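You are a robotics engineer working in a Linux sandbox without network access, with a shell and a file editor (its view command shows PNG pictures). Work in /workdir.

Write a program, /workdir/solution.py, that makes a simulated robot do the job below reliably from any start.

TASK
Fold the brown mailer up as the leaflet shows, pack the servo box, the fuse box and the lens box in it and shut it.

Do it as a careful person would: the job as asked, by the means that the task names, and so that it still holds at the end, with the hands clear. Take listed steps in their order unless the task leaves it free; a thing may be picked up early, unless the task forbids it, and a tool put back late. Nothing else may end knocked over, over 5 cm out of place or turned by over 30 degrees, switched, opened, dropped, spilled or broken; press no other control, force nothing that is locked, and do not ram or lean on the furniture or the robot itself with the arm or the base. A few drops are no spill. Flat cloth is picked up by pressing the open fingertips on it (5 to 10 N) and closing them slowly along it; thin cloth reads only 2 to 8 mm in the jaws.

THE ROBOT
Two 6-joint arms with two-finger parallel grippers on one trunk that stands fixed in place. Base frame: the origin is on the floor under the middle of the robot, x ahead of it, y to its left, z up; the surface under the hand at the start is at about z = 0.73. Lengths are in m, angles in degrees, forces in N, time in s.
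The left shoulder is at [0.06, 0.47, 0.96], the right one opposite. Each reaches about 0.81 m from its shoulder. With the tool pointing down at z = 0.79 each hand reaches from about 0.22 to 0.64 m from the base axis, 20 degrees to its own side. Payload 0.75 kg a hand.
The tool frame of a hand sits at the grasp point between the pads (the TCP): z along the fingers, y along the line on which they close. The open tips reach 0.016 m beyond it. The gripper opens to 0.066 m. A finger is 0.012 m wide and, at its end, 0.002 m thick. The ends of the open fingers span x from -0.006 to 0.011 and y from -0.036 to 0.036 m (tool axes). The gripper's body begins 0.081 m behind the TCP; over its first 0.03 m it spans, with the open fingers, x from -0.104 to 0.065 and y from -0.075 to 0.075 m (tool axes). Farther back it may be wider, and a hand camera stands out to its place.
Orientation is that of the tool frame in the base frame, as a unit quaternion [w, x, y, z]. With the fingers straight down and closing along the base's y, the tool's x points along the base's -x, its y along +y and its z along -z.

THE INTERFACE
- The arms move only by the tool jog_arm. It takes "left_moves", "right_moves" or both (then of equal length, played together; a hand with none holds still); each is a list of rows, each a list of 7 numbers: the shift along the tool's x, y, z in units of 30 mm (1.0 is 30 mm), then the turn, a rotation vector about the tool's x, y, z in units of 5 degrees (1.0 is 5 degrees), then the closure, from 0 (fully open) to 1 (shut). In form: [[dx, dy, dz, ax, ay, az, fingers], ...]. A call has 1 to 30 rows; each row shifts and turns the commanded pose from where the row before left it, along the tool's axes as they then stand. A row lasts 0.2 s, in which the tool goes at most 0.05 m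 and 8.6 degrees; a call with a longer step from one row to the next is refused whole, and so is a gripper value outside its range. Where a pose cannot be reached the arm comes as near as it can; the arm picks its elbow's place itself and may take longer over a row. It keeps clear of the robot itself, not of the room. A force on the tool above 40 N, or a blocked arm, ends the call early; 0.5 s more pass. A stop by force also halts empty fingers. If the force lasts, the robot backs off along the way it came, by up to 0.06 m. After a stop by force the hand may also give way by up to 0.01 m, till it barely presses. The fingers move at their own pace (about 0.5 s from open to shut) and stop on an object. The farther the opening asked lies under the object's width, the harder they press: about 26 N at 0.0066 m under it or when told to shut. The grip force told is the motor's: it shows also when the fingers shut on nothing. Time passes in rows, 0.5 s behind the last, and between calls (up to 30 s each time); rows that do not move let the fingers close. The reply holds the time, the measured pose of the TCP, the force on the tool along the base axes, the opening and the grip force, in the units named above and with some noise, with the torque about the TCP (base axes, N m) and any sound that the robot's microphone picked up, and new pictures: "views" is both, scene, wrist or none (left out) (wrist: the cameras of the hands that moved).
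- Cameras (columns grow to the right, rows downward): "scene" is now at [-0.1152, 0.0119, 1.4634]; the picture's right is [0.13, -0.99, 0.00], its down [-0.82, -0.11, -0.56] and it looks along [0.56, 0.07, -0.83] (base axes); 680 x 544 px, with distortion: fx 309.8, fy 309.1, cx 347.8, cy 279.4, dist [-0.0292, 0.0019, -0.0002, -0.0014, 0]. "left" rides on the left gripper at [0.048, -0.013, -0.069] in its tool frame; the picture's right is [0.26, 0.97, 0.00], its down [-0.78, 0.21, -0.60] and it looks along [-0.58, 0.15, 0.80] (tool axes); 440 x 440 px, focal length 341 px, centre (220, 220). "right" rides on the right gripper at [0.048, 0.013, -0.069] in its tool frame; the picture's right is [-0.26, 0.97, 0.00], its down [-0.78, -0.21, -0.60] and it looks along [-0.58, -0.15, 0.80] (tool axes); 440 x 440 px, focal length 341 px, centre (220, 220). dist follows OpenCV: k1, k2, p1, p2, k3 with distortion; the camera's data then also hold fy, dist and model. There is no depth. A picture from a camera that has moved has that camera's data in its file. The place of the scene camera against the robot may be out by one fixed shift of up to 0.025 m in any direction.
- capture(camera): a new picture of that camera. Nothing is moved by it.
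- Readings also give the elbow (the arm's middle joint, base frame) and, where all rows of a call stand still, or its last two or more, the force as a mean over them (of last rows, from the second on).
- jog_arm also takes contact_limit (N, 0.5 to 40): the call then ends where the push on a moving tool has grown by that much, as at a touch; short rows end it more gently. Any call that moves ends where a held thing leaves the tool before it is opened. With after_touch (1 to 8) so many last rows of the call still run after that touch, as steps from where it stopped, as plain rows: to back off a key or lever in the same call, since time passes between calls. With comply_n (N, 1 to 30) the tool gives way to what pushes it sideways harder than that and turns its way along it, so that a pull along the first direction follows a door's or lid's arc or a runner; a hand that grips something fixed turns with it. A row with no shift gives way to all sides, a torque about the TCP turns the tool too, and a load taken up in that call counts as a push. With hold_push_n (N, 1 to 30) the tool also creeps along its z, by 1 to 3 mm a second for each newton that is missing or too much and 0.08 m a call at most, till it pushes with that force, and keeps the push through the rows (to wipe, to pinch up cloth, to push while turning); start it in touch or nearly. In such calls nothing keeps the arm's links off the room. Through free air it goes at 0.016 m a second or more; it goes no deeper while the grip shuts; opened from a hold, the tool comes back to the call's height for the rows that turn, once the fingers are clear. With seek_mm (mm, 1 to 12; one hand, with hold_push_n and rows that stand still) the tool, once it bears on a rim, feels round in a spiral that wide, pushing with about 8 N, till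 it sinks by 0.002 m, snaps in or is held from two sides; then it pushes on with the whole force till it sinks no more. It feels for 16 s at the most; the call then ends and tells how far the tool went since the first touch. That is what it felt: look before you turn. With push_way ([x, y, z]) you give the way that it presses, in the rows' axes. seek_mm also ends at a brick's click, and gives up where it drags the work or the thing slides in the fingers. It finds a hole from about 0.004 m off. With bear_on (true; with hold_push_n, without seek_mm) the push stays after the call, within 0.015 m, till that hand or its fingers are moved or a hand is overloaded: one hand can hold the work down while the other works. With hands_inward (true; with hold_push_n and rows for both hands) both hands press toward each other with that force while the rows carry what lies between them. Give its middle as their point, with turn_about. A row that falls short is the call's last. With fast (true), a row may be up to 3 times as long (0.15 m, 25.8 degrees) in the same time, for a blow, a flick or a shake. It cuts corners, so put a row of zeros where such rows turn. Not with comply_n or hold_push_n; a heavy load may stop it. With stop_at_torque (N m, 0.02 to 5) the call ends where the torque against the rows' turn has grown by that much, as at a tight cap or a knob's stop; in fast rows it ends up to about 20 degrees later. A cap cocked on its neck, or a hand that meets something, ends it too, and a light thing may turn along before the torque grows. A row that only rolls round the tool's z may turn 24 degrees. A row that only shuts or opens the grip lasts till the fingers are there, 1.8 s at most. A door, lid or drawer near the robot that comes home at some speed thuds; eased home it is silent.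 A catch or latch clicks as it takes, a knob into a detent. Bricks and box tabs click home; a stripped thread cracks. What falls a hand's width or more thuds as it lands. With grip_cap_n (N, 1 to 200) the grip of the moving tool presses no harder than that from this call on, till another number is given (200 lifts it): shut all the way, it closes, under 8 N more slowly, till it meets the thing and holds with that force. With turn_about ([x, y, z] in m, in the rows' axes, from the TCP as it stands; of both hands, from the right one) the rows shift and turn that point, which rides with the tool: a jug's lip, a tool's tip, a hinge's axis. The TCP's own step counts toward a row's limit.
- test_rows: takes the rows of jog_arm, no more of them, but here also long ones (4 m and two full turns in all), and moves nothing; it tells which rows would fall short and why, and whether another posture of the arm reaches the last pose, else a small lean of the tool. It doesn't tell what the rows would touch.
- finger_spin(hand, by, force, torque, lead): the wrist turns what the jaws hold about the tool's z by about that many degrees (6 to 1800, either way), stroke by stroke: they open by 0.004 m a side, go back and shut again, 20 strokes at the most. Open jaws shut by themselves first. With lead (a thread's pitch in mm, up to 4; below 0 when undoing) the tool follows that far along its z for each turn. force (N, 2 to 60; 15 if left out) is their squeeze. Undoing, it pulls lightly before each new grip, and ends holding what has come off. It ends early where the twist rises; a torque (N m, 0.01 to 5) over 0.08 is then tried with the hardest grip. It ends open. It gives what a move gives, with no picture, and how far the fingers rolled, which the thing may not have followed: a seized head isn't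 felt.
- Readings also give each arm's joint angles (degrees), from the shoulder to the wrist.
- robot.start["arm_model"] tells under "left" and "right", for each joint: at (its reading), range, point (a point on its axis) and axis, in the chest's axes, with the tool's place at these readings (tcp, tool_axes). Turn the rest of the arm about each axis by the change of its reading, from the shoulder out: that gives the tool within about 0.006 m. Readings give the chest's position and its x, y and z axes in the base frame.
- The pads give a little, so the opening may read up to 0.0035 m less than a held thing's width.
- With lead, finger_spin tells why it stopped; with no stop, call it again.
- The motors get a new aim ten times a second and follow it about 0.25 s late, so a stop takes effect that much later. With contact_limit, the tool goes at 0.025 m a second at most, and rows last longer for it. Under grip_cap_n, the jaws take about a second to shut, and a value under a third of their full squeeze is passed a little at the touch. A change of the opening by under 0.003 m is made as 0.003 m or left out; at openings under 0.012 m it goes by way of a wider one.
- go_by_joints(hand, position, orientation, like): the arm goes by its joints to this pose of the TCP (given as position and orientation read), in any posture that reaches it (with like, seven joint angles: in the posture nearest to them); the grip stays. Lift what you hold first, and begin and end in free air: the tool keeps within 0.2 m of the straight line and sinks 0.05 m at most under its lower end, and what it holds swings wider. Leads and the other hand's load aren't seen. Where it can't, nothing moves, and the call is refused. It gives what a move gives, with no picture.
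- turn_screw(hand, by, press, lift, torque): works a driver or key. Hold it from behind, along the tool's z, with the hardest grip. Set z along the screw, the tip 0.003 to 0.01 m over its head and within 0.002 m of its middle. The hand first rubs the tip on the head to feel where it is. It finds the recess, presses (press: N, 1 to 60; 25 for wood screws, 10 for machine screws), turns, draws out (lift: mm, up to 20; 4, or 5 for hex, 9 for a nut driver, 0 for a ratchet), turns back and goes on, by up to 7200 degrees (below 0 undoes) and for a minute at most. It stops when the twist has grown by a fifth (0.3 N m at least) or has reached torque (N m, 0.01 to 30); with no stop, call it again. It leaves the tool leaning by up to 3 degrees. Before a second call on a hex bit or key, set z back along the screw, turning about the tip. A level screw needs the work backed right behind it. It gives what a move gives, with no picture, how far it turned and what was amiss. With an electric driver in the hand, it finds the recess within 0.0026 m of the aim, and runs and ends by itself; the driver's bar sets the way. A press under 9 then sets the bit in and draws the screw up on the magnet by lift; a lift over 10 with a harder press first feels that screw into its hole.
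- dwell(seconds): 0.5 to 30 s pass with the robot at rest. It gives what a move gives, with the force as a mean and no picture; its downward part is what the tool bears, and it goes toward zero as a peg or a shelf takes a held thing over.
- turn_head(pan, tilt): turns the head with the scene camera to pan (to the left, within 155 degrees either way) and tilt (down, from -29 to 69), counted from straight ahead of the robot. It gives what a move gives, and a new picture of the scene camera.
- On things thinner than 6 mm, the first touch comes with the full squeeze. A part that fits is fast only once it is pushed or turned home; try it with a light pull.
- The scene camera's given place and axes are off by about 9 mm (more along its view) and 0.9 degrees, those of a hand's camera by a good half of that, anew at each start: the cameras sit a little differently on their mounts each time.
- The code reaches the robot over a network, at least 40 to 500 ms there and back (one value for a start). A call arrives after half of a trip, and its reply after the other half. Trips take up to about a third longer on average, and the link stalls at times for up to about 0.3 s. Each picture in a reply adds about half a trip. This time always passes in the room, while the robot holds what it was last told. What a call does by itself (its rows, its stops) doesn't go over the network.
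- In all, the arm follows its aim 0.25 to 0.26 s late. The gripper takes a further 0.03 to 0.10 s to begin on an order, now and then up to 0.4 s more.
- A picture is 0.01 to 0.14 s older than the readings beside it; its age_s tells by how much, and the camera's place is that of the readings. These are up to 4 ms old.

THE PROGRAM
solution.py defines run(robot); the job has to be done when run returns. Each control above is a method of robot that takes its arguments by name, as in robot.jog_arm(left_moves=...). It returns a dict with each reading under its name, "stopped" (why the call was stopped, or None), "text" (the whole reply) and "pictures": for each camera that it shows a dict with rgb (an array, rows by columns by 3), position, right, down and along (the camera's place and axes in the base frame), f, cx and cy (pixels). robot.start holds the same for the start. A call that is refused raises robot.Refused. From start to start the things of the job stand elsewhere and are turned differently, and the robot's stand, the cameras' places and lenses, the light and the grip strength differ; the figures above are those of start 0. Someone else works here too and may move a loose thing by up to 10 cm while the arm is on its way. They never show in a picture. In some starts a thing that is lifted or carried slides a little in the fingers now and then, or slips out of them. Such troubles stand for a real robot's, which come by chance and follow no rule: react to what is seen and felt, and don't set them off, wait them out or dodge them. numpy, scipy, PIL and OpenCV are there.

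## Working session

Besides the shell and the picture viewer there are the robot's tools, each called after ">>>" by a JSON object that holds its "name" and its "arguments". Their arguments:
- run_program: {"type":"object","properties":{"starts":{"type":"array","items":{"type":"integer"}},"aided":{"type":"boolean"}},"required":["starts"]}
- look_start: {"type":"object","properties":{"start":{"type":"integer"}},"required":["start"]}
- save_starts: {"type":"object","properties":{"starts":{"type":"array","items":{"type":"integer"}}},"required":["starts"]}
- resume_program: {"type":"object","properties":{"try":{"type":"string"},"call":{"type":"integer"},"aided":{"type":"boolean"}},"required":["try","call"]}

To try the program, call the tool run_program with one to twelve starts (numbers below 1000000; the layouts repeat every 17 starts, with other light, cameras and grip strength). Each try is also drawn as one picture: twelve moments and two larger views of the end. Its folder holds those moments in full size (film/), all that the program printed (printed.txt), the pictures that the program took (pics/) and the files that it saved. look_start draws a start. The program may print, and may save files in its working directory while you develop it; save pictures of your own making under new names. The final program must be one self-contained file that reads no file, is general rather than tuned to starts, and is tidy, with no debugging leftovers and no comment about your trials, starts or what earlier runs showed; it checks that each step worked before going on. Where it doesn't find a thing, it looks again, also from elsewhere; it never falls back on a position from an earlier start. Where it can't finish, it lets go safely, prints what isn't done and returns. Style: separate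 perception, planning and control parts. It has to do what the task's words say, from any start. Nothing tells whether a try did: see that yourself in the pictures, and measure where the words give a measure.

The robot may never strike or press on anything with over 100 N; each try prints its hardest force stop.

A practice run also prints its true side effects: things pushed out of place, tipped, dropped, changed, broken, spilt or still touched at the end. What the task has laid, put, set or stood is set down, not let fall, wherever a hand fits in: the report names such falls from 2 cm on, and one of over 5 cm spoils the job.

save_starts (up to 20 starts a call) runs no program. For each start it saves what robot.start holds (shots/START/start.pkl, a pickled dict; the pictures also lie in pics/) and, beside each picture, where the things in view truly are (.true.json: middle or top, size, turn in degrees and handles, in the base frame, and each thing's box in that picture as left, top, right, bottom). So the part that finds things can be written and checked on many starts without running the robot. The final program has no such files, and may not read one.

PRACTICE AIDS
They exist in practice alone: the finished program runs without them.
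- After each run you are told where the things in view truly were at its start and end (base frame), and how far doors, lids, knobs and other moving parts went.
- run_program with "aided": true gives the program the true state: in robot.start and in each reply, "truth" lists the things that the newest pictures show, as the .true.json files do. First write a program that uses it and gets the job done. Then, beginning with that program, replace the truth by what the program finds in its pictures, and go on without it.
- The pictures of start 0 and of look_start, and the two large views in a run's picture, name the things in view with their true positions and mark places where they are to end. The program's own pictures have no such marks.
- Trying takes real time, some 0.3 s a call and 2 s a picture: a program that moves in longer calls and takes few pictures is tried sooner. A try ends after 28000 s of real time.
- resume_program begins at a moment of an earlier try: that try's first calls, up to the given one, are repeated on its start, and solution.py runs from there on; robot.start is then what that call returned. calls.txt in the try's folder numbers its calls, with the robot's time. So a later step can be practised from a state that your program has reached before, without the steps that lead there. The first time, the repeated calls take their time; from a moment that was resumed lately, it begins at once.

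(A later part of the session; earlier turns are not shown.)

```bash
cd /workdir; cat src/m_skills.py
```

```text
FREE_GRIP = {"grip_cap_n": 200}
TOWING_PUSH = 11


class Skills:
    """Looking, travelling and holding: what all steps of the job are made of."""

    def __init__(self, robot):
        self.rig = Rig(robot)
        self.belief = self.rig.belief
        self.bay, self.boxes, self.last_views = None, {}, {}
        self.former = {}  # the angles that folds had before the latest work on them

    def view(self, camera):
        self.last_views[camera] = self.rig.view(camera)
        return self.last_views[camera]

    def look(self, *hands, slip=0.7 * MM, earlier=()):
        """Updates the belief from the scene camera and some hands' cameras; the mailer may have moved by `slip`."""
        self.belief.unsettle(slip, 0.7)
        outcome = updated(self.belief, [*map(self.view, ("scene", *hands)), *earlier], self.former)
        self.belief.adopt(outcome.belief)
        return outcome

    def visit_vantage(self, hand, hinges, prior, earlier):
        """Takes a hand's camera, if it can, to where it sees some hinges best, from another side than `earlier`."""
        joints = {h: read_joints(self.rig.reply, h) for h in SIDE}
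        view = self.last_views[hand].imagined(joints, {h: self.rig.opening(h) for h in SIDE})
        doubtful = self.belief.copy()
        doubtful.cov = prior.cov
        for pose in best_vantages(doubtful, self.obstacles(hand), view, hinges, earlier)[:6]:
            with contextlib.suppress(NoWay):
                self.travel(hand, pose, hold=2)
                return True
        return False

    def measure(self, hand, hinges, least=2):
        """Looks at some hinges till their angles are known; where there is room, from at least so many sides."""
        prior, views = self.belief.copy(), []
        while len(views) < 4 and self.visit_vantage(hand, hinges, prior, views):
            self.belief.adopt(prior)
            missed = self.look(hand, slip=3 * MM, earlier=views).missed
            views.append(self.last_views[hand])
            if all(self.belief.knows(name) and len(views) >= least + (name in missed) for name in hinges):
                break
        if not all(map(self.belief.knows, hinges)):
            raise Failure(f"the {hinges[0]} part is not to be seen")
        self.former = {}

    def obstacles(self, hand, belief=None, without=None, load=(), other_at_home=False):
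        other = OTHER[hand]
        pose = home(other) if other_at_home else self.rig.pose(other)
        clouds = [box_cloud(box) for box in self.boxes.values() if box.name != without]
        clouds.append(arm_cloud(other, upright_joints(other, pose.position, pose.axes), pose.grip))
        return Obstacles(hand, (belief or self.belief).frames(), self.bay, np.vstack(clouds), load)

    def both_obstacles(self, **options):
        """The obstacles for each hand while the other is at home."""
        return {hand: self.obstacles(hand, other_at_home=True, **options) for hand in SIDE}

    def travel(self, hand, goal, **options):
        if self.rig.pressing(hand):
            self.retire(hand)
        route = plan_route(self.obstacles(hand), self.rig.goal(hand), goal, waypoints(self.belief, hand))
        self.rig.go(hand, *route, **options)

    def approach(self, hand, plan, back=0.06):
        """Travels to just before the pose that plan() gives, looks again from there, and moves in."""
        for _ in range(3):
            pose = off_table(plan())
            self.travel(hand, above(pose, back), hold=2, **FREE_GRIP)
            self.look(hand)
            if np.linalg.norm(off_table(plan()).position - pose.position) < 0.012:
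                pose = off_table(plan())
                self.rig.go(hand, above(pose, back), pose)
                return
        raise Failure("the mailer does not stay in its place")

    def retire(self, hand, back=0.06):
        """Lifts a hand off what it bears on or holds."""
        self.rig.exert(hand, 0)
        if self.rig.grips(hand):
            self.rig.grip(hand, grip_for(self.rig.opening(hand) / MM + 20), **FREE_GRIP)
        pose = self.rig.goal(hand)
        self.rig.go(hand, shifted(pose, 8 * MM * Z), above(pose, back))

    def go_home(self, hand):
        if np.linalg.norm(self.rig.goal(hand).position - home(hand).position) > 0.03:
            self.travel(hand, home(hand), **FREE_GRIP)

    def let_go(self):
        """Frees both hands from wherever a step has left them, and takes them home."""
        for hand in (self.rig.last_moved, OTHER[self.rig.last_moved]):
            self.rig.exert(hand, 0)
            with contextlib.suppress(Failure):
                if self.rig.tip(hand)[2] < TABLE + 0.2:
                    self.rig.grip(hand, grip_for(self.rig.opening(hand) / MM + 10), **FREE_GRIP)
                    self.rig.shift(hand, 0.012 * Z, hold=1)
                    self.rig.back_out(hand, 0.06, step=0.012)
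            with contextlib.suppress(Failure):
                self.travel(hand, home(hand), **FREE_GRIP)
            self.rig.jump(hand, home(hand))

    def ensure(self, aim, done, act, tries=3):
        """Acts till an aim is seen to be reached; after a mishap the hands let go and all is looked at anew."""
        for _ in range(tries):
            if done():
                return
            try:
                act()
            except Failure as failure:
                print(f"While trying to {aim}: {failure}.")
                self.let_go()
                self.look(slip=0.01)
        if not done():
            raise Failure(f"could not {aim}")

    @contextlib.contextmanager
    def folding(self, outcomes):
        """Work on hinges: afterwards they are expected at the given (angle, spread), or after a mishap anywhere."""
        before = {name: self.belief.fold(name) for name in outcomes}
        self.former = {name: angle for name, angle in before.items() if abs(outcomes[name][0] - angle) > 12}
        try:
            yield
        except Failure:
            for name, (angle, spread) in outcomes.items():
                self.belief.expect(name, (angle + before[name]) / 2, max(spread, abs(angle - before[name]) / 3))
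            raise
        for name, (angle, spread) in outcomes.items():
            self.belief.expect(name, angle, spread)

    def bear_on(self, hand, plan, force, finger=0, back=0.06):
        """Sets fingertips on the place that plan() gives and keeps pressing there."""
        if not self.rig.pressing(hand):
            self.approach(hand, lambda: shifted(plan(), 8 * MM * Z), back)
            self.rig.land(hand, plan())
            self.rig.press(hand, force, finger)

    def anchor(self, hand):
        """Holds the blank down with both fingers, rocking the hand till they bear alike."""
        rig = self.rig
        if not rig.pressing(hand):
            self.bear_on(hand, lambda: anchor_pose(self.belief, hand), 20)
            self.belief.doubt(hand + " inner", 4)
            for _ in range(4):
                pose = rig.goal(hand)
                axis = unit(np.cross(pose.axes[:, 1], Z))
                torque = rig.torque(hand) @ axis
                if abs(torque) < 0.22:
                    break
                rig.go(hand, swung(pose, pose.position + pose.axes @ TIP, axis, np.clip(0.8 * torque, -0.6, 0.6)), hold=2)

    def tow(self, place):
        """Slides the mailer toward a place under a fingertip of each hand."""
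        rig = self.rig
        holds, place = tow_plan(self.belief, self.both_obstacles, place)
        for hand in SIDE:
            self.go_home(hand)
        for hand, hold in holds.items():
            self.bear_on(hand, lambda: towing_pose(self.belief, hand, hold), TOWING_PUSH)
        start, offsets = self.belief.x[POSE].copy(), {hand: np.zeros(3) for hand in SIDE}
        held = {hand: rig.goal(hand)._replace(position=rig.pose(hand).position) for hand in SIDE}
        self.belief.x[POSE] = place
        self.belief.loosen(POSE, (5 * MM, 5 * MM, 0.04))
        for leg in np.split(np.linspace(start, place, 11)[1:], (4, 7, 9)):
            paths = {hand: [towed(held[hand], start, step) for step in leg] for hand in SIDE}
            for hand, path in paths.items():
                rig.exert(hand, TOWING_PUSH * (0.33 * unit(path[-1].position - rig.pose(hand).position) - Z))
            rig.move({hand: [shifted(pose, offsets[hand]) for pose in paths[hand]] for hand in SIDE}, step=0.008)
            for hand, path in paths.items():
                offsets[hand] += 0.8 * (path[-1].position - rig.pose(hand).position) * (1, 1, 0)
        for hand in SIDE:
            rig.exert(hand, -TOWING_PUSH * Z)
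        rig.move({hand: [shifted(rig.goal(hand), rig.lag(hand))] for hand in SIDE})
        for hand in SIDE:
            self.retire(hand)
        self.look(*SIDE)

    def bend(self, hand, hinge, top, pose, panel, force, seconds):
        """Pushes a hinge over to an angle, holds it there till the crease has set, and eases off."""
        rig = self.rig

        def normal(angle):
            return inner_normal(self.belief, panel, {hinge: angle})

        def short_of(angle):
            return shifted(pose(angle), -0.012 * normal(angle))

        self.approach(hand, lambda: short_of(self.belief.fold(hinge)))
        angles = np.linspace(self.belief.fold(hinge), top, 2 + int((top - self.belief.fold(hinge)) / 6))
        try:
            for part in np.array_split(angles, 2):
                rig.exert(hand, force * normal(part[-1]))
                rig.go(hand, *map(pose, part), step=0.012, step_angle=3)
            rig.wait(seconds)
        finally:
            reached = min(angles, key=lambda angle: np.linalg.norm(pose(angle).position - rig.goal(hand).position))
            end = max(angles[0], 0.55 * reached - 15)
            rig.exert(hand, 0)
            rig.go(hand, *map(pose, np.linspace(reached, end, 6)), short_of(end), step=0.015)
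        self.retire(hand)


class Boxes(Skills):
    """Finding and moving the small boxes."""

    def standing_height(self, place):
        frames, point = self.belief.frames(), vec(*place[:2], TABLE + CARD)[None]
        return CARD if min(panel_gap(frames, name, point) for name in PANELS) < 2 * MM else 0.0

    def sight_box(self, hand, name, near):
        """Updates a box's place from a hand's camera; tells whether the box is near that place."""
        box = fit_box(self.belief, self.view(hand), name, near, self.standing_height(near))
        if box and box.place[1] < self.bay.left + 0.08:
            self.boxes[name] = box
            return True
        return False

    def inspect(self, name, near):
        """Looks closely at a place where a box may be."""
        target = vec(*near[:2], TABLE + BOX_HEIGHT)
        hands = sorted(SIDE, key=lambda hand: np.linalg.norm(target - SHOULDER[hand]))
        for hand, spin in itertools.product(hands[:1 + (abs(near[1]) < 0.1)], (0, 150)):
            pose = vantage_near(self.obstacles(hand), target, 0.2, 0, -20 * (spin > 0) + 20 * (spin == 0), spin, 0.025)
            if pose is not None:
                with contextlib.suppress(NoWay):
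                    self.travel(hand, pose, hold=2)
                    if self.sight_box(hand, name, target):
                        return True
        return False

    def search_views(self):
        """Views of the bay: the scene camera's with the arms out of its way, then the hands' from above."""
        for hand in SIDE:
            self.go_home(hand)
        yield self.view("scene")
        middle = (self.bay.left + self.bay.right) / 2
        for hand, x, y in itertools.product(SIDE, (0.27, 0.46), (0.22, 0.05)):
            pose = vantage_near(self.obstacles(hand), vec(x, middle + SIDE[hand] * y, TABLE), 0.32, 0, 10, 90)
            if pose is not None:
                self.go_home(OTHER[hand])
                self.travel(hand, pose, hold=2)
                yield self.view(hand)

    def find_box(self, name):
        last, tried = self.boxes.pop(name, None), []
        centre = last.place[:2] if last else vec(0.38, (self.bay.left + self.bay.right) / 2)
        for view in self.search_views():
            spots = spot_boxes(self.belief, view, name, self.bay)
            for spot in sorted(spots, key=lambda spot: np.linalg.norm(spot - centre) + (spot[1] > self.bay.left)):
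                taken = [box.place[:2] for box in self.boxes.values()]
                if all(np.linalg.norm(spot - other) > 0.015 for other in tried + taken):
                    if self.inspect(name, spot):
                        return
                    tried.append(spot)
        raise Failure(f"the {name} box is not to be seen")

    def box(self, name):
        if name not in self.boxes:
            self.find_box(name)
        return self.boxes[name]

    def check_boxes(self, names):
        """Finds those of some boxes again that the scene camera does not show where they were."""
        view = self.view("scene")
        for name in names:
            box = self.boxes.get(name)
            spots = spot_boxes(self.belief, view, name, self.bay)
            if box is None or not (any(np.linalg.norm(spot - box.place[:2]) < 0.015 for spot in spots)
                                   or self.inspect(name, box.place)):
                self.find_box(name)

    def grasps(self, name):
        """The grasps for a box; for one at the bay's border they may reach over it."""
        box = self.box(name)
        grasps = rated_grasps(box, self.both_obstacles(without=name))
        if not grasps:
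            self.bay.clearings.append(box.place)
        return grasps or rated_grasps(box, self.both_obstacles(without=name))

    def holds(self, hand, width):
        return width - 4.5 * MM < self.rig.opening(hand) < width + 2 * MM

    def pick(self, name, grasp):
        """Grips a box, if it is still where the grasp was planned; tells whether it does."""
        rig, hand, planned = self.rig, grasp.hand, self.boxes[name]
        self.go_home(OTHER[hand])
        self.travel(hand, shifted(grasp_pose(planned, grasp), HOVER * Z), hold=2, **FREE_GRIP)
        if not self.sight_box(hand, name, planned.place):
            self.find_box(name)
            return False
        turned = wrap(self.boxes[name].yaw - planned.yaw, 180)
        box = self.boxes[name] = self.boxes[name]._replace(yaw=planned.yaw + turned)
        if abs(turned) > 8 or np.linalg.norm(box.place - planned.place) > 8 * MM:
            return False
        pose = grasp_pose(box, grasp)
        rig.go(hand, shifted(pose, 0.025 * Z), hold=1)
        rig.land(hand, pose, step=0.006, hold=1)
        if rig.lag(hand)[2] < 4 * MM:
            rig.grip(hand, 1.0, hold=4, grip_cap_n=15)
            if self.holds(hand, grasp_width(box, grasp)):
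                return True
            rig.grip(hand, pose.grip, **FREE_GRIP)
        rig.shift(hand, HOVER * Z)
        return False

    def transfer(self, name, grasp, target, inside=False):
        """Carries a box, low over the table, to a target and sees where it has come to stand."""
        if not self.pick(name, grasp):
            return
        rig, hand, box = self.rig, grasp.hand, self.boxes[name]
        held = grasp_pose(box, grasp)
        obstacles = self.obstacles(hand, without=name, load=(box_cloud(box) - held.position) @ held.axes)
        over, down = (pose._replace(grip=1.0) for pose in (way_in(target, grasp, inside), grasp_pose(target, grasp)))
        stops = [shifted(held, 0.025 * Z)._replace(grip=1.0), over]
        beside = shifted(down, self.belief.point(-20, SIDE[hand] * 160, 28) - target.place)
        if inside and obstacles.room_at(beside) > CLEARANCE:
            stops.insert(1, beside)
        try:
            route = [pose for a, b in zip(stops, stops[1:])
                     for pose in plan_route(obstacles, a, b, waypoints(self.belief, hand))]
            rig.arms[hand].carrying = True
            rig.go(hand, stops[0], step=0.012)
            rig.go(hand, *route, hold=2)
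            if not self.holds(hand, grasp_width(box, grasp)):
                raise Failure(f"the {name} box has slipped out")
            down = shifted(down, -rig.lag(hand) * (1, 1, 0))
            rig.go(hand, shifted(down, 6 * MM * Z), step=0.015)
            rig.go(hand, down, step=0.003, hold=1)
        except Failure:
            del self.boxes[name]
            raise
        finally:
            rig.arms[hand].carrying = False
        self.boxes[name] = target
        rig.grip(hand, grasp_pose(target, grasp, 5).grip, **FREE_GRIP)
        rig.go(hand, shifted(way_in(target, grasp, inside), 0 * Z if inside else 0.04 * Z), step=0.02, hold=2)
        if not (self.sight_box(hand, name, target.place) or self.inspect(name, target.place)):
            self.find_box(name)

    def park(self, names, zones, later=None):
        """Moves one of some boxes out of some zones, if it may be to where it is no hindrance later and easy to pack."""
        packing = supposed(self.belief, work_places(self.bay)[1], OPEN_BOX) if later else self.belief
        for name in names:
            plan = parking_plan(self.box(name), self.grasps(name), self.bay, self.both_obstacles(without=name), zones, later,
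                                slot(packing, name), self.both_obstacles(belief=packing, without=name))
            if plan:
                return self.transfer(name, *plan)
        raise NoWay(f"no free place for the {' or '.join(names)} box")

    def make_room(self, needed, later):
        """Clears the outlines `needed` of boxes, and as far as there is room also those needed `later`."""
        def standing_in(zones):
            return [name for name in BOX_SIZE if zones.gap(self.box(name)) < 2 * MM]

        needed, later = Zones(needed), Zones(later)
        self.check_boxes(BOX_SIZE)
        self.ensure("move the boxes out of the way", lambda: not standing_in(needed),
                    lambda: self.park(standing_in(needed), needed, later), tries=8)
```

```bash
cd /workdir; cat src/h_layout.py; cat dev/mk.py; cat dev/S dev/L dev/T
```

```text
def work_places(bay):
    """Where the mailer is to lie (x, y, yaw): while it is flat, and once its back wall is up."""
    y = np.clip(0, bay.right + 0.245, bay.right + 0.31)
    return vec(min(0.28, bay.far - 0.29), y, 0), vec(0.38, y, 0)


def supposed(belief, place, folds=()):
    """The belief with the mailer at another place and, where given, with other folds."""
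    other = belief.copy()
    other.x[POSE] = place
    for name in folds:
        other.x[FOLD[name]] = np.radians(folds[name])
    return other


def lies_at(belief, place, distance, degrees):
    off = belief.x[POSE] - place
    return np.hypot(*off[:2]) < distance and abs(off[2]) < np.radians(degrees)


def tow_holds(belief, hand):
    spots = [(hand + " outer", 0, 135), (hand + " outer", 40, 135), (hand + " outer", 20, 132), (hand + " outer", 0, 122),
             (hand + " back ear", 86, 118), (hand + " wing", 175, 105), ("lid", 190, 55), ("back", 86, 55), ("floor", 0, 55)]
    return [TowHold(*spot, angles) for spot in spots if all(abs(belief.fold(name)) < 4 for name in lineage(spot[0]))
            for angles in ((32, 0, -90), (25, 0, 0), (15, 15, 90), (25, 25, -90), (15, -15, 90), (20, 10, 0))]


def tow_plan(belief, obstacles_with, place):
    """A hold on the mailer for each hand, and how far toward a place they can tow it."""
    def poses(hand, hold):
        return [above(towing_pose(belief, hand, hold))] + [towing_pose(step, hand, hold) for step in way]

    def fits(hand, hold):
        return all(around[hand].room_at(pose, table=False) > 7 * MM
                   for around, pose in zip(obstacles[:1] + obstacles, poses(hand, hold)))

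    def apart(holds):
        return all(cKDTree(body_cloud(left)).query(body_cloud(right))[0].min() > 0.03
                   for left, right in zip(*map(poses, SIDE, holds)))

    start = belief.x[POSE]
    for share in (1, 0.5, 0.25):
        way = [supposed(belief, start + k * share * (place - start)) for k in (0, 0.25, 0.5, 0.75, 1)]
        obstacles = [obstacles_with(belief=step) for step in way]
        options = [[hold for hold in tow_holds(belief, hand) if fits(hand, hold)] for hand in SIDE]
        for holds in itertools.product(*options):
            if apart(holds):
                return dict(zip(SIDE, holds)), way[-1].x[POSE]
    raise NoWay("the hands cannot reach the mailer to tow it")


FLAT_WORK_ROOM = ((-30, 30, -245, 245), (150, 218, 130, 245))  # rectangles of u and v; v counts toward the lead hand
UPRIGHT_WORK_ROOM = ((-170, 62, -225, 225), (-110, 100, -172, 172), (-25, 65, -260, 260))


def lead_hand(bay):
    """The hand that reaches best over the middle of the work."""
    return "left" if work_places(bay)[0][1] > -0.03 else "right"


def work_room(bay, place, rectangles):
    """The outlines of the room that the hands need on the table round the mailer."""
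    scale = vec(1, SIDE[lead_hand(bay)]) * MM
    return [place[:2] + np.array([(u0, v0), (u1, v0), (u1, v1), (u0, v1)]) * scale for u0, u1, v0, v1 in rectangles]


def swept_room(belief, place):
    """The outlines that the mailer's low panels pass through on the way to a place."""
    return [outline[:, :2] for step in np.linspace(belief.x[POSE], place, 12)
            for outline in panel_outlines(supposed(belief, step).frames()).values()
            if outline[:, 2].min() < TABLE + 0.025]


class Zones:
    """Parts of the table that are to be free of boxes."""

    def __init__(self, outlines):
        self.grid = TableMap(2 * MM, (0, -0.6), (0.8, 1.3))
        free = np.ones(self.grid.places.shape[:2], np.uint8)
        for outline in outlines:
            cv2.fillPoly(free, [self.cells(outline)[:, ::-1].astype(np.int32)], 0)
        self.distance = cv2.distanceTransform(free, cv2.DIST_L2, 5) * self.grid.cell

    def cells(self, points):
        return np.round((points[:, :2] - self.grid.places[0, 0]) / self.grid.cell).astype(int)

    def gap(self, box):
        return self.distance[tuple(self.cells(box_rim(box)).T)].min()


def box_rim(box):
    shares = np.array([(a, b, 0) for a in (-0.5, -0.25, 0, 0.25, 0.5) for b in (-0.5, 0, 0.5)])
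    return box.place + (shares * BOX_SIZE[box.name]) @ rot(Z, box.yaw).T


Grasp = namedtuple("Grasp", "hand quarter tilt")  # with an even quarter turn the jaws span the box's width
GRASPS = list(itertools.starmap(Grasp, itertools.product(SIDE, range(4), (0, 10, 18, 26, -12, -24))))
HOVER = 0.07
SLOTS = {"servo": (6, -32, 0), "fuse": (26, 25, 90), "lens": (-19, 25, 90)}  # u, v, yaw
OPEN_BOX = {"front": 90, "back": 90, **{f"{side} {part}": 90 for side in SIDE
                                        for part in ("front ear", "back ear", "outer", "top", "inner")}}


def grasp_width(box, grasp):
    return BOX_SIZE[box.name][1 - grasp.quarter % 2]


def grasp_pose(box, grasp, play=18):
    """The hand round a box with its jaws `play` millimetres wider than the box."""
    axes = rot(Z, box.yaw + 90 * grasp.quarter) @ DOWN @ rot(Y, grasp.tilt)
    return at_tip(box.place + 7 * MM * Z, axes, grip_for(grasp_width(box, grasp) / MM + play))


def way_in(box, grasp, inside):
    """From where a box is lowered to its place, and to where the hand backs off."""
    pose = grasp_pose(box, grasp, 5)
    return shifted(pose, -0.085 * pose.axes[:, 2] if inside else 0.03 * Z)


def slot(belief, name):
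    u, v, yaw = SLOTS[name]
    return Box(name, belief.point(u, v, CARD / MM), np.degrees(belief.x[2]) + yaw)


def is_packed(belief, box):
    return np.all(np.abs((box_rim(box) - belief.point(4, 0, 0)) @ belief.axes[:, :2]) < vec(48, 74) * MM)


def rated_grasps(box, obstacles, grasps=GRASPS):
    """The grasps that fit round a box where it stands, each with the room that it has."""
    rated = {}
    for grasp in grasps:
        pose = grasp_pose(box, grasp)
        room = min(obstacles[grasp.hand].room_at(shifted(pose, Z * lift), table=False) for lift in (0, 0.03, HOVER))
        if room > 4 * MM:
            rated[grasp] = min(room, (FULL_OPENING - grasp_width(box, grasp)) / 2)
    return rated


def best_transfer(grasps, target, obstacles, inside):
    """Of some rated grasps, the one with the most room for setting the box down at a target: (grasp, target) or None.

    The target may come back turned by half a turn.
    """
    best, most = None, 2 * MM
    for (grasp, room), half_turn in itertools.product(grasps.items(), (0, 180)):
        turned = target._replace(yaw=target.yaw + half_turn)
        for pose in (grasp_pose(turned, grasp, 5), way_in(turned, grasp, inside)):
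            room = min(room, 0.02, obstacles[grasp.hand].room_at(pose, table=False)) if room > most else room
        if room > most:
            best, most = (grasp, turned), room
    return best


def parking_plan(box, grasps, bay, obstacles, zones, later, target, packing_obstacles):
    """A grasp and a place outside some zones for a box, or None.

    Near places are preferred, those outside the zones `later`, and those from which one grasp takes the box to its target.
    """
    packing = [grasp for grasp in GRASPS if best_transfer({grasp: 1}, target, packing_obstacles, True)]
    places = [Box(box.name, vec(x, y, TABLE), yaw) for x in np.arange(bay.far - 0.03, 0.22, -0.0125)
              for y in np.arange(bay.right + 0.032, bay.left - 0.02, 0.0125) for yaw in (0, 90, 45, 135)]
    costed = [(np.linalg.norm(place.place - box.place) + 0.3 * bool(later and later.gap(place) < 6 * MM), place)
              for place in places if within_bay(bay, box_rim(place)) and zones.gap(place) > 6 * MM]
    best, least = None, np.inf
    for cost, place in sorted(costed, key=lambda item: item[0]):
        if cost < min(least, 0.75) and abs(place.place[1] - box.place[1]) < 0.3:
            cost += 0 if rated_grasps(place, packing_obstacles, packing) else 0.2 if later else np.inf
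            transfer = cost < least and best_transfer(grasps, place, obstacles, False)
            if transfer:
                best, least = transfer, cost
    return best


def within_bay(bay, points):
    return np.all((points[:, :2] > (0.2, bay.right + 0.012)) & (points[:, :2] < (bay.far - 0.008, bay.left)))
#!/usr/bin/env python3
"""mk.py [UPTO [run call]...] [NAME=value...] | final: src (+ hook) -> solution.py"""
import sys,glob,zlib,base64,pickle,py_compile
src=''.join(open(f).read() for f in sorted(glob.glob('/workdir/src/[a-y]_*.py')))
if sys.argv[1:2]==['final']:
    open('/workdir/solution.py','w').write(src); py_compile.compile('/workdir/solution.py',doraise=True); sys.exit()
opts=[a for a in sys.argv[1:] if '=' in a]; args=[a for a in sys.argv[1:] if '=' not in a]
states={}; upto=int(args[0]) if args else 99
for run,n in zip(args[1::2],args[2::2]):
    d=sorted(glob.glob('/workdir/runs/'+run+'*'))[0]; raw=open(f'{d}/state_{n}.pkl','rb').read(); s=pickle.loads(raw)
    t=s.get('time') or next(e for e in pickle.load(open(d+'/log.pkl','rb')) if e['n']==int(n))['reply']['time']
    states[float(t)]=base64.b64encode(zlib.compress(raw)).decode(); print('resume',d.split('/')[-1],'call',s['calls'],'t',t)
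open('/workdir/solution.py','w').write(src+f'\nSTATES={states!r}\nUPTO={upto}\n'+open('/workdir/dev/hook.py').read()+'\n'.join(opts)+'\n')
py_compile.compile('/workdir/solution.py',doraise=True)
#!/bin/bash
# S run...: summary of runs
for r in "$@"; do d=$(ls -d /workdir/runs/$r* | head -1); echo "--- $(basename $d)"; grep -E '^(==|While|RESULT|Traceback|[A-Za-z]*Error)' $d/log.txt | cut -c1-${W:-170}; done
#!/bin/bash
# L run [from [to [width]]]: log of a run
d=$(ls -d /workdir/runs/$1* | head -1)
awk -v a=${2:-0} -v b=${3:-99999} '/^#/{n=substr($1,2)+0} n>=a && n<=b' $d/log.txt | cut -c1-${4:-200}
#!/usr/bin/env python3
"""T run n: unusual lines of the reply text of call n"""
import sys,glob,pickle
log=pickle.load(open(sorted(glob.glob(f'/workdir/runs/{sys.argv[1]}*'))[0]+'/log.pkl','rb'))
for e in log:
    if e['n'] in map(int,sys.argv[2:]):
        print(e['n'],[l for l in e['reply']['text'].split('\n') if not l.startswith(('time','left_','right_','chest','head pan'))], e['reply']['left_joint angles'], e['reply']['right_joint angles'])
```

```bash
cd /workdir; export OMP_NUM_THREADS=1; timeout 400 python3 dev/dry.py -q 7 4 7 11 2>&1 | tail -30 | cut -c1-200
```

```text
start 4 [-0.278  0.352  0.655] left
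   PARK servo ('right', 0, 0) [ 0.438 -0.231] -> [ 0.475 -0.234] 90
  calls 362 sim 809s cpu 12s
start 7 [-0.378  0.252  0.655] right
   PARK servo ('right', 0, 0) [ 0.503 -0.252] -> [ 0.525 -0.246] 90
  calls 364 sim 828s cpu 11s
start 11 [-0.178  0.452  0.605] left
   PARK servo ('right', 0, 0) [ 0.326 -0.127] -> [ 0.488 -0.146] 0
  calls 363 sim 819s cpu 11s
```

```bash
cd /workdir; dev/S 085_start3 085_start15; dev/L 085_start15 60 130 170 | head -90
```

```text
--- 085_start3
== 0 t=0 STEP find the mailer and calibrate the arms M277,36,-16 
== 3 t=4 calibrate the arms M277,36,-16 
== 42 t=74 STEP lay the blank out within reach M277,36,-16 
== 42 t=74 tow the blank M277,36,-16 
== 106 t=189 STEP lift the edges of the side walls M281,5,-2 
== 106 t=189 fold the right inner part M281,5,-2 
== 122 t=219 fold the left inner part M283,11,-2 ri=19
== 138 t=253 STEP raise the back wall M286,5,-2 li=19 ri=19
== 138 t=253 fold the back part M286,5,-2 li=19 ri=19
== 138 t=253 fold the left wing part M286,5,-2 li=19 ri=19
== 181 t=343 fold the back part M277,4,0 b=37 lw=2 ri=18
== 197 t=411 STEP raise the front wall M277,4,0 b=80 lw=2 ri=18
== 206 t=432 move the boxes out of the way M278,3,0 b=80 lw=2 li=18 ri=18
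== 213 t=446 move the boxes out of the way M278,3,0 b=79 ri=18
== 219 t=458 move the boxes out of the way M278,3,0 b=79 ri=18
== 225 t=470 move the boxes out of the way M278,3,0 b=79 ri=18
== 231 t=481 move the boxes out of the way M278,3,0 b=79 ri=18
== 237 t=493 move the boxes out of the way M278,3,0 b=79 ri=18
== 243 t=504 move the boxes out of the way M278,3,0 b=79 ri=18
== 249 t=516 move the boxes out of the way M278,3,0 b=79 ri=18
RESULT STOPPED in raise the front wall: could not move the boxes out of the way t=528 cpu=70 M278,3,0 b=79 ri=18
--- 085_start15
== 0 t=0 STEP find the mailer and calibrate the arms M230,191,-17 
== 3 t=4 calibrate the arms M230,191,-17 
== 43 t=80 STEP lay the blank out within reach M230,191,-17 
== 43 t=80 tow the blank M230,191,-17 
== 55 t=102 move the boxes out of the way M230,191,-17 
== 62 t=124 move the boxes out of the way M230,191,-17 
== 68 t=142 move the boxes out of the way M230,191,-17 
== 74 t=161 move the boxes out of the way M230,191,-17 
== 80 t=180 move the boxes out of the way M230,191,-17 
== 86 t=199 move the boxes out of the way M230,191,-17 
== 92 t=218 move the boxes out of the way M230,191,-17 
== 98 t=236 move the boxes out of the way M230,191,-17 
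While trying to tow the blank: could not move the boxes out of the way.
== 112 t=266 tow the blank M230,191,-17 
== 113 t=266 move the boxes out of the way M230,191,-17 
== 119 t=285 move the boxes out of the way M230,191,-17 
== 125 t=302 move the boxes out of the way M230,191,-17 
== 131 t=320 move the boxes out of the way M230,191,-17 
== 137 t=337 move the boxes out of the way M230,191,-17 
== 143 t=356 move the boxes out of the way M230,191,-17 
== 149 t=375 move the boxes out of the way M230,191,-17 
== 155 t=394 move the boxes out of the way M230,191,-17 
While trying to tow the blank: could not move the boxes out of the way.
== 169 t=421 tow the blank M230,191,-17 
== 170 t=421 move the boxes out of the way M230,191,-17 
== 176 t=438 move the boxes out of the way M230,191,-17 
== 182 t=457 move the boxes out of the way M230,191,-17 
== 188 t=476 move the boxes out of the way M230,191,-17 
== 194 t=494 move the boxes out of the way M230,191,-17 
== 200 t=511 move the boxes out of the way M230,191,-17 
== 206 t=528 move the boxes out of the way M230,191,-17 
== 212 t=547 move the boxes out of the way M230,191,-17 
While trying to tow the blank: could not move the boxes out of the way.
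== 226 t=576 tow the blank M230,191,-17 
== 227 t=576 move the boxes out of the way M230,191,-17 
== 233 t=593 move the boxes out of the way M230,191,-17 
== 239 t=612 move the boxes out of the way M230,191,-17 
== 245 t=631 move the boxes out of the way M230,191,-17 
== 251 t=648 move the boxes out of the way M230,191,-17 
== 257 t=666 move the boxes out of the way M230,191,-17 
== 263 t=685 move the boxes out of the way M230,191,-17 
== 269 t=704 move the boxes out of the way M230,191,-17 
While trying to tow the blank: could not move the boxes out of the way.
== 283 t=734 tow the blank M230,191,-17 
== 284 t=734 move the boxes out of the way M230,191,-17 
== 290 t=753 move the boxes out of the way M230,191,-17 
== 296 t=772 move the boxes out of the way M230,191,-17 
== 302 t=789 move the boxes out of the way M230,191,-17 
== 308 t=808 move the boxes out of the way M230,191,-17 
== 314 t=824 move the boxes out of the way M230,191,-17 
== 320 t=841 move the boxes out of the way M230,191,-17 
== 326 t=858 move the boxes out of the way M230,191,-17 
While trying to tow the blank: could not move the boxes out of the way.
RESULT STOPPED in lay the blank out within reach: could not tow the blank t=886 cpu=80 M230,191,-17 
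#61 find_box/inspect/travel r:214,-188,102 e-4,-0,-1 F-10,-12,-0 w66.0/0 | M230,191,-17 
#62 SIGHT pick/find_box/inspect right servo True 459,-60,98 true 450,-67,739,-84
== 62 t=124 move the boxes out of the way M230,191,-17 
#63 transfer/pick/travel r:284,-186,77 e-1,-1,-0 F8,7,-4 w54.0/0 | M230,191,-17 
#64 SIGHT park/transfer/pick right servo False  true 450,-67,739,-84
#65 search_views/go_home/travel r:194,-564,213 e-1,1,0 F4,2,0 w66.0/0 | M230,191,-17 
#67 find_box/inspect/travel r:215,-189,104 e-4,-2,1 F-6,-8,1 w66.0/0 | M230,191,-17 
#68 SIGHT pick/find_box/inspect right servo True 459,-61,96 true 450,-67,739,-84
== 68 t=142 move the boxes out of the way M230,191,-17 
#69 transfer/pick/travel r:284,-186,78 e-0,-0,1 F10,9,-3 w54.0/0 | M230,191,-17 
#70 SIGHT park/transfer/pick right servo False  true 450,-67,739,-84
#71 search_views/go_home/travel r:197,-565,214 e1,-1,1 F6,3,1 w66.0/0 | M230,191,-17 
#73 find_box/inspect/travel r:215,-188,103 e-3,-0,0 F-9,-12,-0 w66.0/0 | M230,191,-17 
#74 SIGHT pick/find_box/inspect right servo True 459,-61,96 true 450,-67,739,-84
== 74 t=161 move the boxes out of the way M230,191,-17 
#75 transfer/pick/travel r:285,-185,79 e1,-0,2 F9,8,-3 w54.0/0 | M230,191,-17 
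#76 SIGHT park/transfer/pick right servo False  true 450,-67,739,-84
#77 search_views/go_home/travel r:196,-566,213 e0,-2,0 F6,2,2 w66.0/0 | M230,191,-17 
#79 find_box/inspect/travel r:215,-188,104 e-3,-0,1 F-9,-12,0 w66.0/0 | M230,191,-17 
#80 SIGHT pick/find_box/inspect right servo True 459,-61,96 true 450,-67,739,-84
== 80 t=180 move the boxes out of the way M230,191,-17 
#81 transfer/pick/travel r:285,-186,78 e1,-1,1 F10,8,-3 w54.0/0 | M230,191,-17 
#82 SIGHT park/transfer/pick right servo False  true 450,-67,739,-84
#83 search_views/go_home/travel r:196,-566,214 e0,-2,1 F4,2,1 w66.0/0 | M230,191,-17 
#85 find_box/inspect/travel r:216,-188,102 e-3,-1,-1 F-9,-11,0 w66.0/0 | M230,191,-17 
#86 SIGHT pick/find_box/inspect right servo True 459,-61,96 true 450,-67,739,-84
== 86 t=199 move the boxes out of the way M230,191,-17 
#87 transfer/pick/travel r:285,-186,78 e1,-1,1 F10,8,-3 w54.0/0 | M230,191,-17 
#88 SIGHT park/transfer/pick right servo False  true 450,-67,739,-84
#89 search_views/go_home/travel r:196,-565,215 e0,-1,2 F5,2,1 w66.0/0 | M230,191,-17 
#91 find_box/inspect/travel r:217,-188,104 e-1,-1,1 F-10,-12,0 w66.0/0 | M230,191,-17 
#92 SIGHT pick/find_box/inspect right servo True 459,-61,96 true 450,-67,739,-84
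== 92 t=218 move the boxes out of the way M230,191,-17 
#93 transfer/pick/travel r:285,-187,79 e1,-2,2 F6,6,-3 w54.0/0 | M230,191,-17 
#94 SIGHT park/transfer/pick right servo False  true 450,-67,739,-84
#95 search_views/go_home/travel r:197,-566,215 e1,-2,2 F5,2,1 w66.0/0 | M230,191,-17 
#97 find_box/inspect/travel r:217,-188,104 e-1,-1,1 F-10,-11,-1 w66.0/0 | M230,191,-17 
#98 SIGHT pick/find_box/inspect right servo True 460,-61,96 true 450,-67,739,-84
== 98 t=236 move the boxes out of the way M230,191,-17 
#99 transfer/pick/travel r:287,-186,79 e1,-2,2 F10,8,-3 w54.0/0 | M230,191,-17 
#100 SIGHT park/transfer/pick right servo False  true 450,-67,739,-84
#101 search_views/go_home/travel r:197,-567,215 e1,-3,2 F5,2,1 w66.0/0 | M230,191,-17 
#103 find_box/inspect/travel r:216,-189,103 e-2,-2,1 F-10,-12,1 w66.0/0 | M230,191,-17 
#104 SIGHT pick/find_box/inspect right servo True 459,-60,96 true 450,-67,739,-84
While trying to tow the blank: could not move the boxes out of the way.
#105 let_go/grip r:216,-189,104 e-2,-2,1 F-9,-10,-0 w66.0/0 | M230,191,-17 
#106 let_go r:217,-190,116 e-2,-3,1 F0,-1,-4 w66.0/0 | M230,191,-17 
#107 let_go/back_out r:229,-186,176 e-0,-2,2 F-12,-12,-2 w66.0/0 | M230,191,-17 
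#108 let_go/travel r:200,-567,216 e4,-4,3 F5,2,2 w66.0/0 | M230,191,-17 
#109 let_go/jump | M230,191,-17 
#110 let_go/travel l:-29,205,213 e-1,1,-0 F0,-0,0 w66.0/0 | M230,191,-17 
#111 let_go/jump | M230,191,-17 
#112 LOOK   0.3s dP8.7,5.5,0.7 
== 112 t=266 tow the blank M230,191,-17 
== 113 t=266 move the boxes out of the way M230,191,-17 
#114 transfer/pick/travel r:282,-184,77 e-1,2,0 F-7,-5,1 w54.0/0 | M230,191,-17 
#115 SIGHT park/transfer/pick right servo False  true 450,-67,739,-84
#116 search_views/go_home/travel r:194,-566,214 e-1,-1,1 F6,2,1 w66.0/0 | M230,191,-17 
#118 find_box/inspect/travel r:216,-187,102 e-2,0,-1 F-10,-12,-0 w66.0/0 | M230,191,-17 
#119 SIGHT pick/find_box/inspect right servo True 459,-61,96 true 450,-67,739,-84
== 119 t=285 move the boxes out of the way M230,191,-17 
#120 transfer/pick/travel r:284,-186,78 e0,-0,1 F9,8,-3 w54.0/0 | M230,191,-17 
#121 SIGHT park/transfer/pick right servo False  true 450,-67,739,-84
#122 search_views/go_home/travel r:194,-565,214 e-1,-0,1 F6,3,2 w66.0/0 | M230,191,-17 
#124 find_box/inspect/travel r:215,-188,102 e-3,0,-1 F-9,-13,-1 w66.0/0 | M230,191,-17 
#125 SIGHT pick/find_box/inspect right servo True 459,-60,96 true 450,-67,739,-84
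== 125 t=302 move the boxes out of the way M230,191,-17 
#126 transfer/pick/travel r:285,-186,77 e1,-1,0 F8,7,-4 w54.0/0 | M230,191,-17 
#127 SIGHT park/transfer/pick right servo False  true 450,-67,739,-84
#128 search_views/go_home/travel r:195,-565,215 e-0,-1,2 F5,2,1 w66.0/0 | M230,191,-17 
#130 find_box/inspect/travel r:215,-188,103 e-2,-0,1 F-9,-12,0 w66.0/0 | M230,191,-17 
```

```bash
cd /workdir; cat src/d_table.py; dev/L 085_start3 206 222 170; ls runs/085_start15/pics | sed -n 50,75p | tr '\n' ' '; cat dev/relook.py | head -40
```

```text
Bay = namedtuple("Bay", "right left far clearings")
Box = namedtuple("Box", "name place yaw")
BOX_SIZE = {"servo": vec(58, 36, 18) * MM, "fuse": vec(50, 34, 18) * MM, "lens": vec(44, 36, 18) * MM}
BOX_HEIGHT = 18 * MM


def survey_bay(belief, view):
    """The working place: from the table's right edge to the yellow line, and up to the leaflet's foot."""
    grid, camera = TableMap(3 * MM), belief.camera(view)
    seen = grid.sample(camera, 1 - robot_mask(belief, view), 0) > 0.99
    red, green, blue = np.moveaxis(np.log(grid.sample(camera, view.smooth, 0) + 4), 2, 0)
    plain = seen & ~(grid.sample(camera, card_mask(view), 0) > 0)
    near = (grid.xs < 0.56)[:, None]
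    yellow = (plain & near & (green - blue > 0.5) & (red - green < 0.25)).sum(0) * (grid.ys > belief.x[1])
    steps = np.abs(np.roll(green, 2, 1) - np.roll(green, -2, 1)) * (plain & np.roll(plain, 3, 1) & np.roll(plain, -3, 1))
    edge = (np.minimum(steps, 0.3) * near).sum(0) * (grid.ys < belief.x[1] - 0.15) * (grid.ys > -0.48)
    if yellow.max() < 15 or edge.max() < 2:
        return None
    right, left = grid.ys[edge.argmax()], grid.ys[yellow > 0.7 * yellow.max()].min() + 5 * MM
    middle = (grid.ys > right + 0.08) & (grid.ys < left - 0.12)
    rise = (np.roll(green, -3, 0) - green > 0.08) & plain & np.roll(plain, -3, 0)
    foot = np.flatnonzero((rise[:, middle].mean(1) > 0.4) & (grid.xs > 0.5))
    return Bay(right, left, grid.xs[foot[0]], []) if len(foot) else None


def key_colour(name, colours):
    """Where the colour that marks a box is: the servo's blue, the fuse label's red, the lens box's black."""
    red, green, blue = np.moveaxis(np.log(colours + 4), -1, 0)
    if name == "servo":
        return (blue - red > 0.55) & (blue > np.log(60))
    if name == "fuse":
        return (red - green > 0.14) & (red - green > 0.72 * (red - blue))
    return (green < np.log(0.5 * np.percentile(colours[..., 1], 75))) & (np.abs(red - blue) < 0.25)


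def spot_boxes(belief, view, name, bay):
    """Places in and just beside the bay where a patch of the box's colour is."""
    grid, camera = TableMap(2 * MM, (0.15, bay.right - 0.01), (bay.far - 0.15, bay.left - bay.right + 0.11)), belief.camera(view)
    height = 0.8 * BOX_HEIGHT
    colours = grid.sample(camera, view.smooth, height)
    patches = key_colour(name, colours) & (grid.sample(camera, 1 - robot_mask(belief, view, 0), height) > 0.99)
    patches = cv2.morphologyEx(patches.astype(np.uint8), cv2.MORPH_CLOSE, np.ones((5, 5), np.uint8))
    _, _, stats, centres = cv2.connectedComponentsWithStats(patches)
    smallest, largest = (12, 350) if name == "fuse" else (70, 1100)
    return [grid.places[0, 0] + grid.cell * centre[::-1] for (_, _, width, length, area), centre in zip(stats, centres)
            if smallest < area < largest and 4 < min(width, length) and max(width, length) < 48]


def fit_box(belief, view, name, near, base=0.0, reach=28):
    """The box whose top best matches a hand's view within `reach` mm of a place, or None; it stands at height `base`."""
    length, width = np.round(BOX_SIZE[name][:2] / MM).astype(int)
    half, camera = reach + 42, belief.camera(view)
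    grid = TableMap(MM, near[:2] - half * MM, [(2 * half + 1.5) * MM] * 2)
    colours = grid.sample(camera, view.smooth, base + BOX_HEIGHT)
    seen = grid.sample(camera, 1 - robot_mask(belief, view, 0), base + BOX_HEIGHT) > 0.99
    key = key_colour(name, colours)
    white = ~key_colour("lens", colours) & (np.ptp(np.log(colours + 4), axis=2) < 0.2)
    layers = np.dstack([np.log(colours[..., ::2] + 8), seen, white if name == "fuse" else key]).astype(np.float32)
    inner = np.zeros((length + 1, width + 1), np.float32)
    inner[2:-2, 2:-2], inner[4:-4, 4:-4] = 1, 0
    ends, flanks = np.zeros_like(inner), np.zeros_like(inner)
    ends[[0, -1], 2:-2], flanks[2:-2, [0, -1]] = 1, 1
    best = (0,)
    for yaw in np.arange(0, 180, 1.5):
        turned = cv2.warpAffine(layers, cv2.getRotationMatrix2D((half, half), -yaw, 1), seen.shape)
        score = 0
        for axis, sides in ((0, ends), (1, flanks)):
            step = np.abs(np.roll(turned, 1, axis) - np.roll(turned, -1, axis))[..., :2].max(2)
            strength = np.where(turned[..., 2] > 0.99, step / (step + 0.06), 0.3).astype(np.float32)
            score += cv2.matchTemplate(strength, sides / sides.sum(), cv2.TM_CCORR) / 3
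        score += cv2.matchTemplate(turned[..., 3].copy(), inner / inner.sum(), cv2.TM_CCORR) / 3
        cell = np.unravel_index(score.argmax(), score.shape)
        best = max(best, (score[cell], yaw, cell[0] + length / 2 - half, cell[1] + width / 2 - half))
    score, yaw, along, across = best
    box = Box(name, vec(*near[:2], TABLE + base) + rot(Z, yaw) @ vec(along, across, 0) * MM, yaw)
    top = np.all(np.abs((grid.places - box.place[:2]) @ rot(Z, yaw)[:2, :2]) < BOX_SIZE[name][:2] / 2 - 2 * MM, 2)
    marked = key[top].mean()
    labelled = 0.05 < marked < 0.5 if name == "fuse" else 0.4 < marked < 0.95
    return box if score > 0.74 and labelled and seen[top].mean() > 0.8 else None
#206 SIGHT make_room/check_boxes/inspect left lens True 477,289,118 true 476,290,739,120
== 206 t=432 move the boxes out of the way M278,3,0 b=80 lw=2 li=18 ri=18
#207 pick/go_home/travel l:-14,397,216 e1,0,3 F4,-2,2 w65.9/0 | M278,3,0 b=79 ri=18
#208 transfer/pick/travel r:92,-206,79 e-2,1,2 F4,5,-4 w54.1/0 | M278,3,0 b=79 ri=18
#209 SIGHT park/transfer/pick right servo False  true 373,-202,739,-158
#210 search_views/go_home/travel r:-5,-403,213 e0,-0,-0 F4,2,2 w65.9/0 | M278,3,0 lw=2 li=18 ri=18
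#212 find_box/inspect/travel r:32,-199,104 e-1,0,-1 F-4,-4,1 w65.9/0 | M278,3,0 b=79 ri=18
#213 SIGHT pick/find_box/inspect right servo True 370,-205,21 true 373,-202,739,-158
== 213 t=446 move the boxes out of the way M278,3,0 b=79 ri=18
#214 transfer/pick/travel r:92,-206,77 e-1,1,0 F6,5,-3 w54.1/0 | M278,3,0 b=79 ri=18
#215 SIGHT park/transfer/pick right servo False  true 373,-202,739,-158
#216 search_views/go_home/travel r:-5,-404,212 e1,-1,-1 F4,2,1 w65.9/0 | M278,3,0 lw=2 li=18 ri=18
#218 find_box/inspect/travel r:32,-199,103 e-2,0,-2 F-4,-4,1 w65.9/0 | M278,3,0 b=79 ri=18
#219 SIGHT pick/find_box/inspect right servo True 370,-205,21 true 373,-202,739,-158
== 219 t=458 move the boxes out of the way M278,3,0 b=79 ri=18
#220 transfer/pick/travel r:94,-206,77 e0,1,0 F4,5,-3 w54.1/0 | M278,3,0 b=79 ri=18
#221 SIGHT park/transfer/pick right servo False  true 373,-202,739,-158
#222 search_views/go_home/travel r:-6,-404,212 e-0,-1,-1 F3,2,1 w65.9/0 | M278,3,0 lw=2 li=18 ri=18
044_scene.png 045_right.json 045_right.png 048_scene.json 048_scene.png 049_right.json 049_right.png 052_scene.json 052_scene.png 053_scene.json 053_scene.png 054_scene.json 054_scene.png 057_right.json 057_right.png 060_scene.json 060_scene.png 062_left.json 062_left.png 064_scene.json 064_scene.png 066_left.json 066_left.png 071_right.json 071_right.png 074_scene.json """relook.py run n...: redo the LOOK that ended at call n"""
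import sys,os; sys.path.insert(0,'/workdir/dev')
from fitlib import *
def group(C,n):
    g=[n]
    while 'scene' not in C[g[0]]['reply']['pictures']: g.insert(0,g[0]-1)
    return [C[k] for k in g]
def report(b,E):
    T={}
    for e in E: T.update({n:e['truth'][t]['now'] for n,t in TRUE_NAME.items() if t in e['seen']})
    d=b.x[POSE]-true_pose(E[-1]['truth'])
    return f"dP{1000*d[0]:.1f},{1000*d[1]:.1f},{np.degrees(d[2]):.1f} "+' '.join(f"{short(n)}={b.fold(n):.0f}~{np.degrees(b.spread(FOLD[n])):.0f}({T.get(n,np.nan):.0f})" for n in HINGES if abs(b.fold(n)-T.get(n,b.fold(n)))>2.5 or b.spread(FOLD[n])>0.06)
if __name__=='__main__':
    C=captures(sys.argv[1]); ims=[]
    for n in map(int,sys.argv[2:]):
        E=group(C,n); b=belief_of(E[0]); V=[view_of(e) for e in E]; t=time.time(); o=updated(b,V,eval(os.environ.get("FORMER","{}")))
        print(n,f'{time.time()-t:.1f}s score {o.score:.0f}',o.seen,[short(m) for m in o.missed],report(o.belief,E))
        ims+=[cv2.resize(overlay(o.belief,v),(660,660)) for v in V]
    save(ims[:6],3 if len(ims)!=4 else 2)
```

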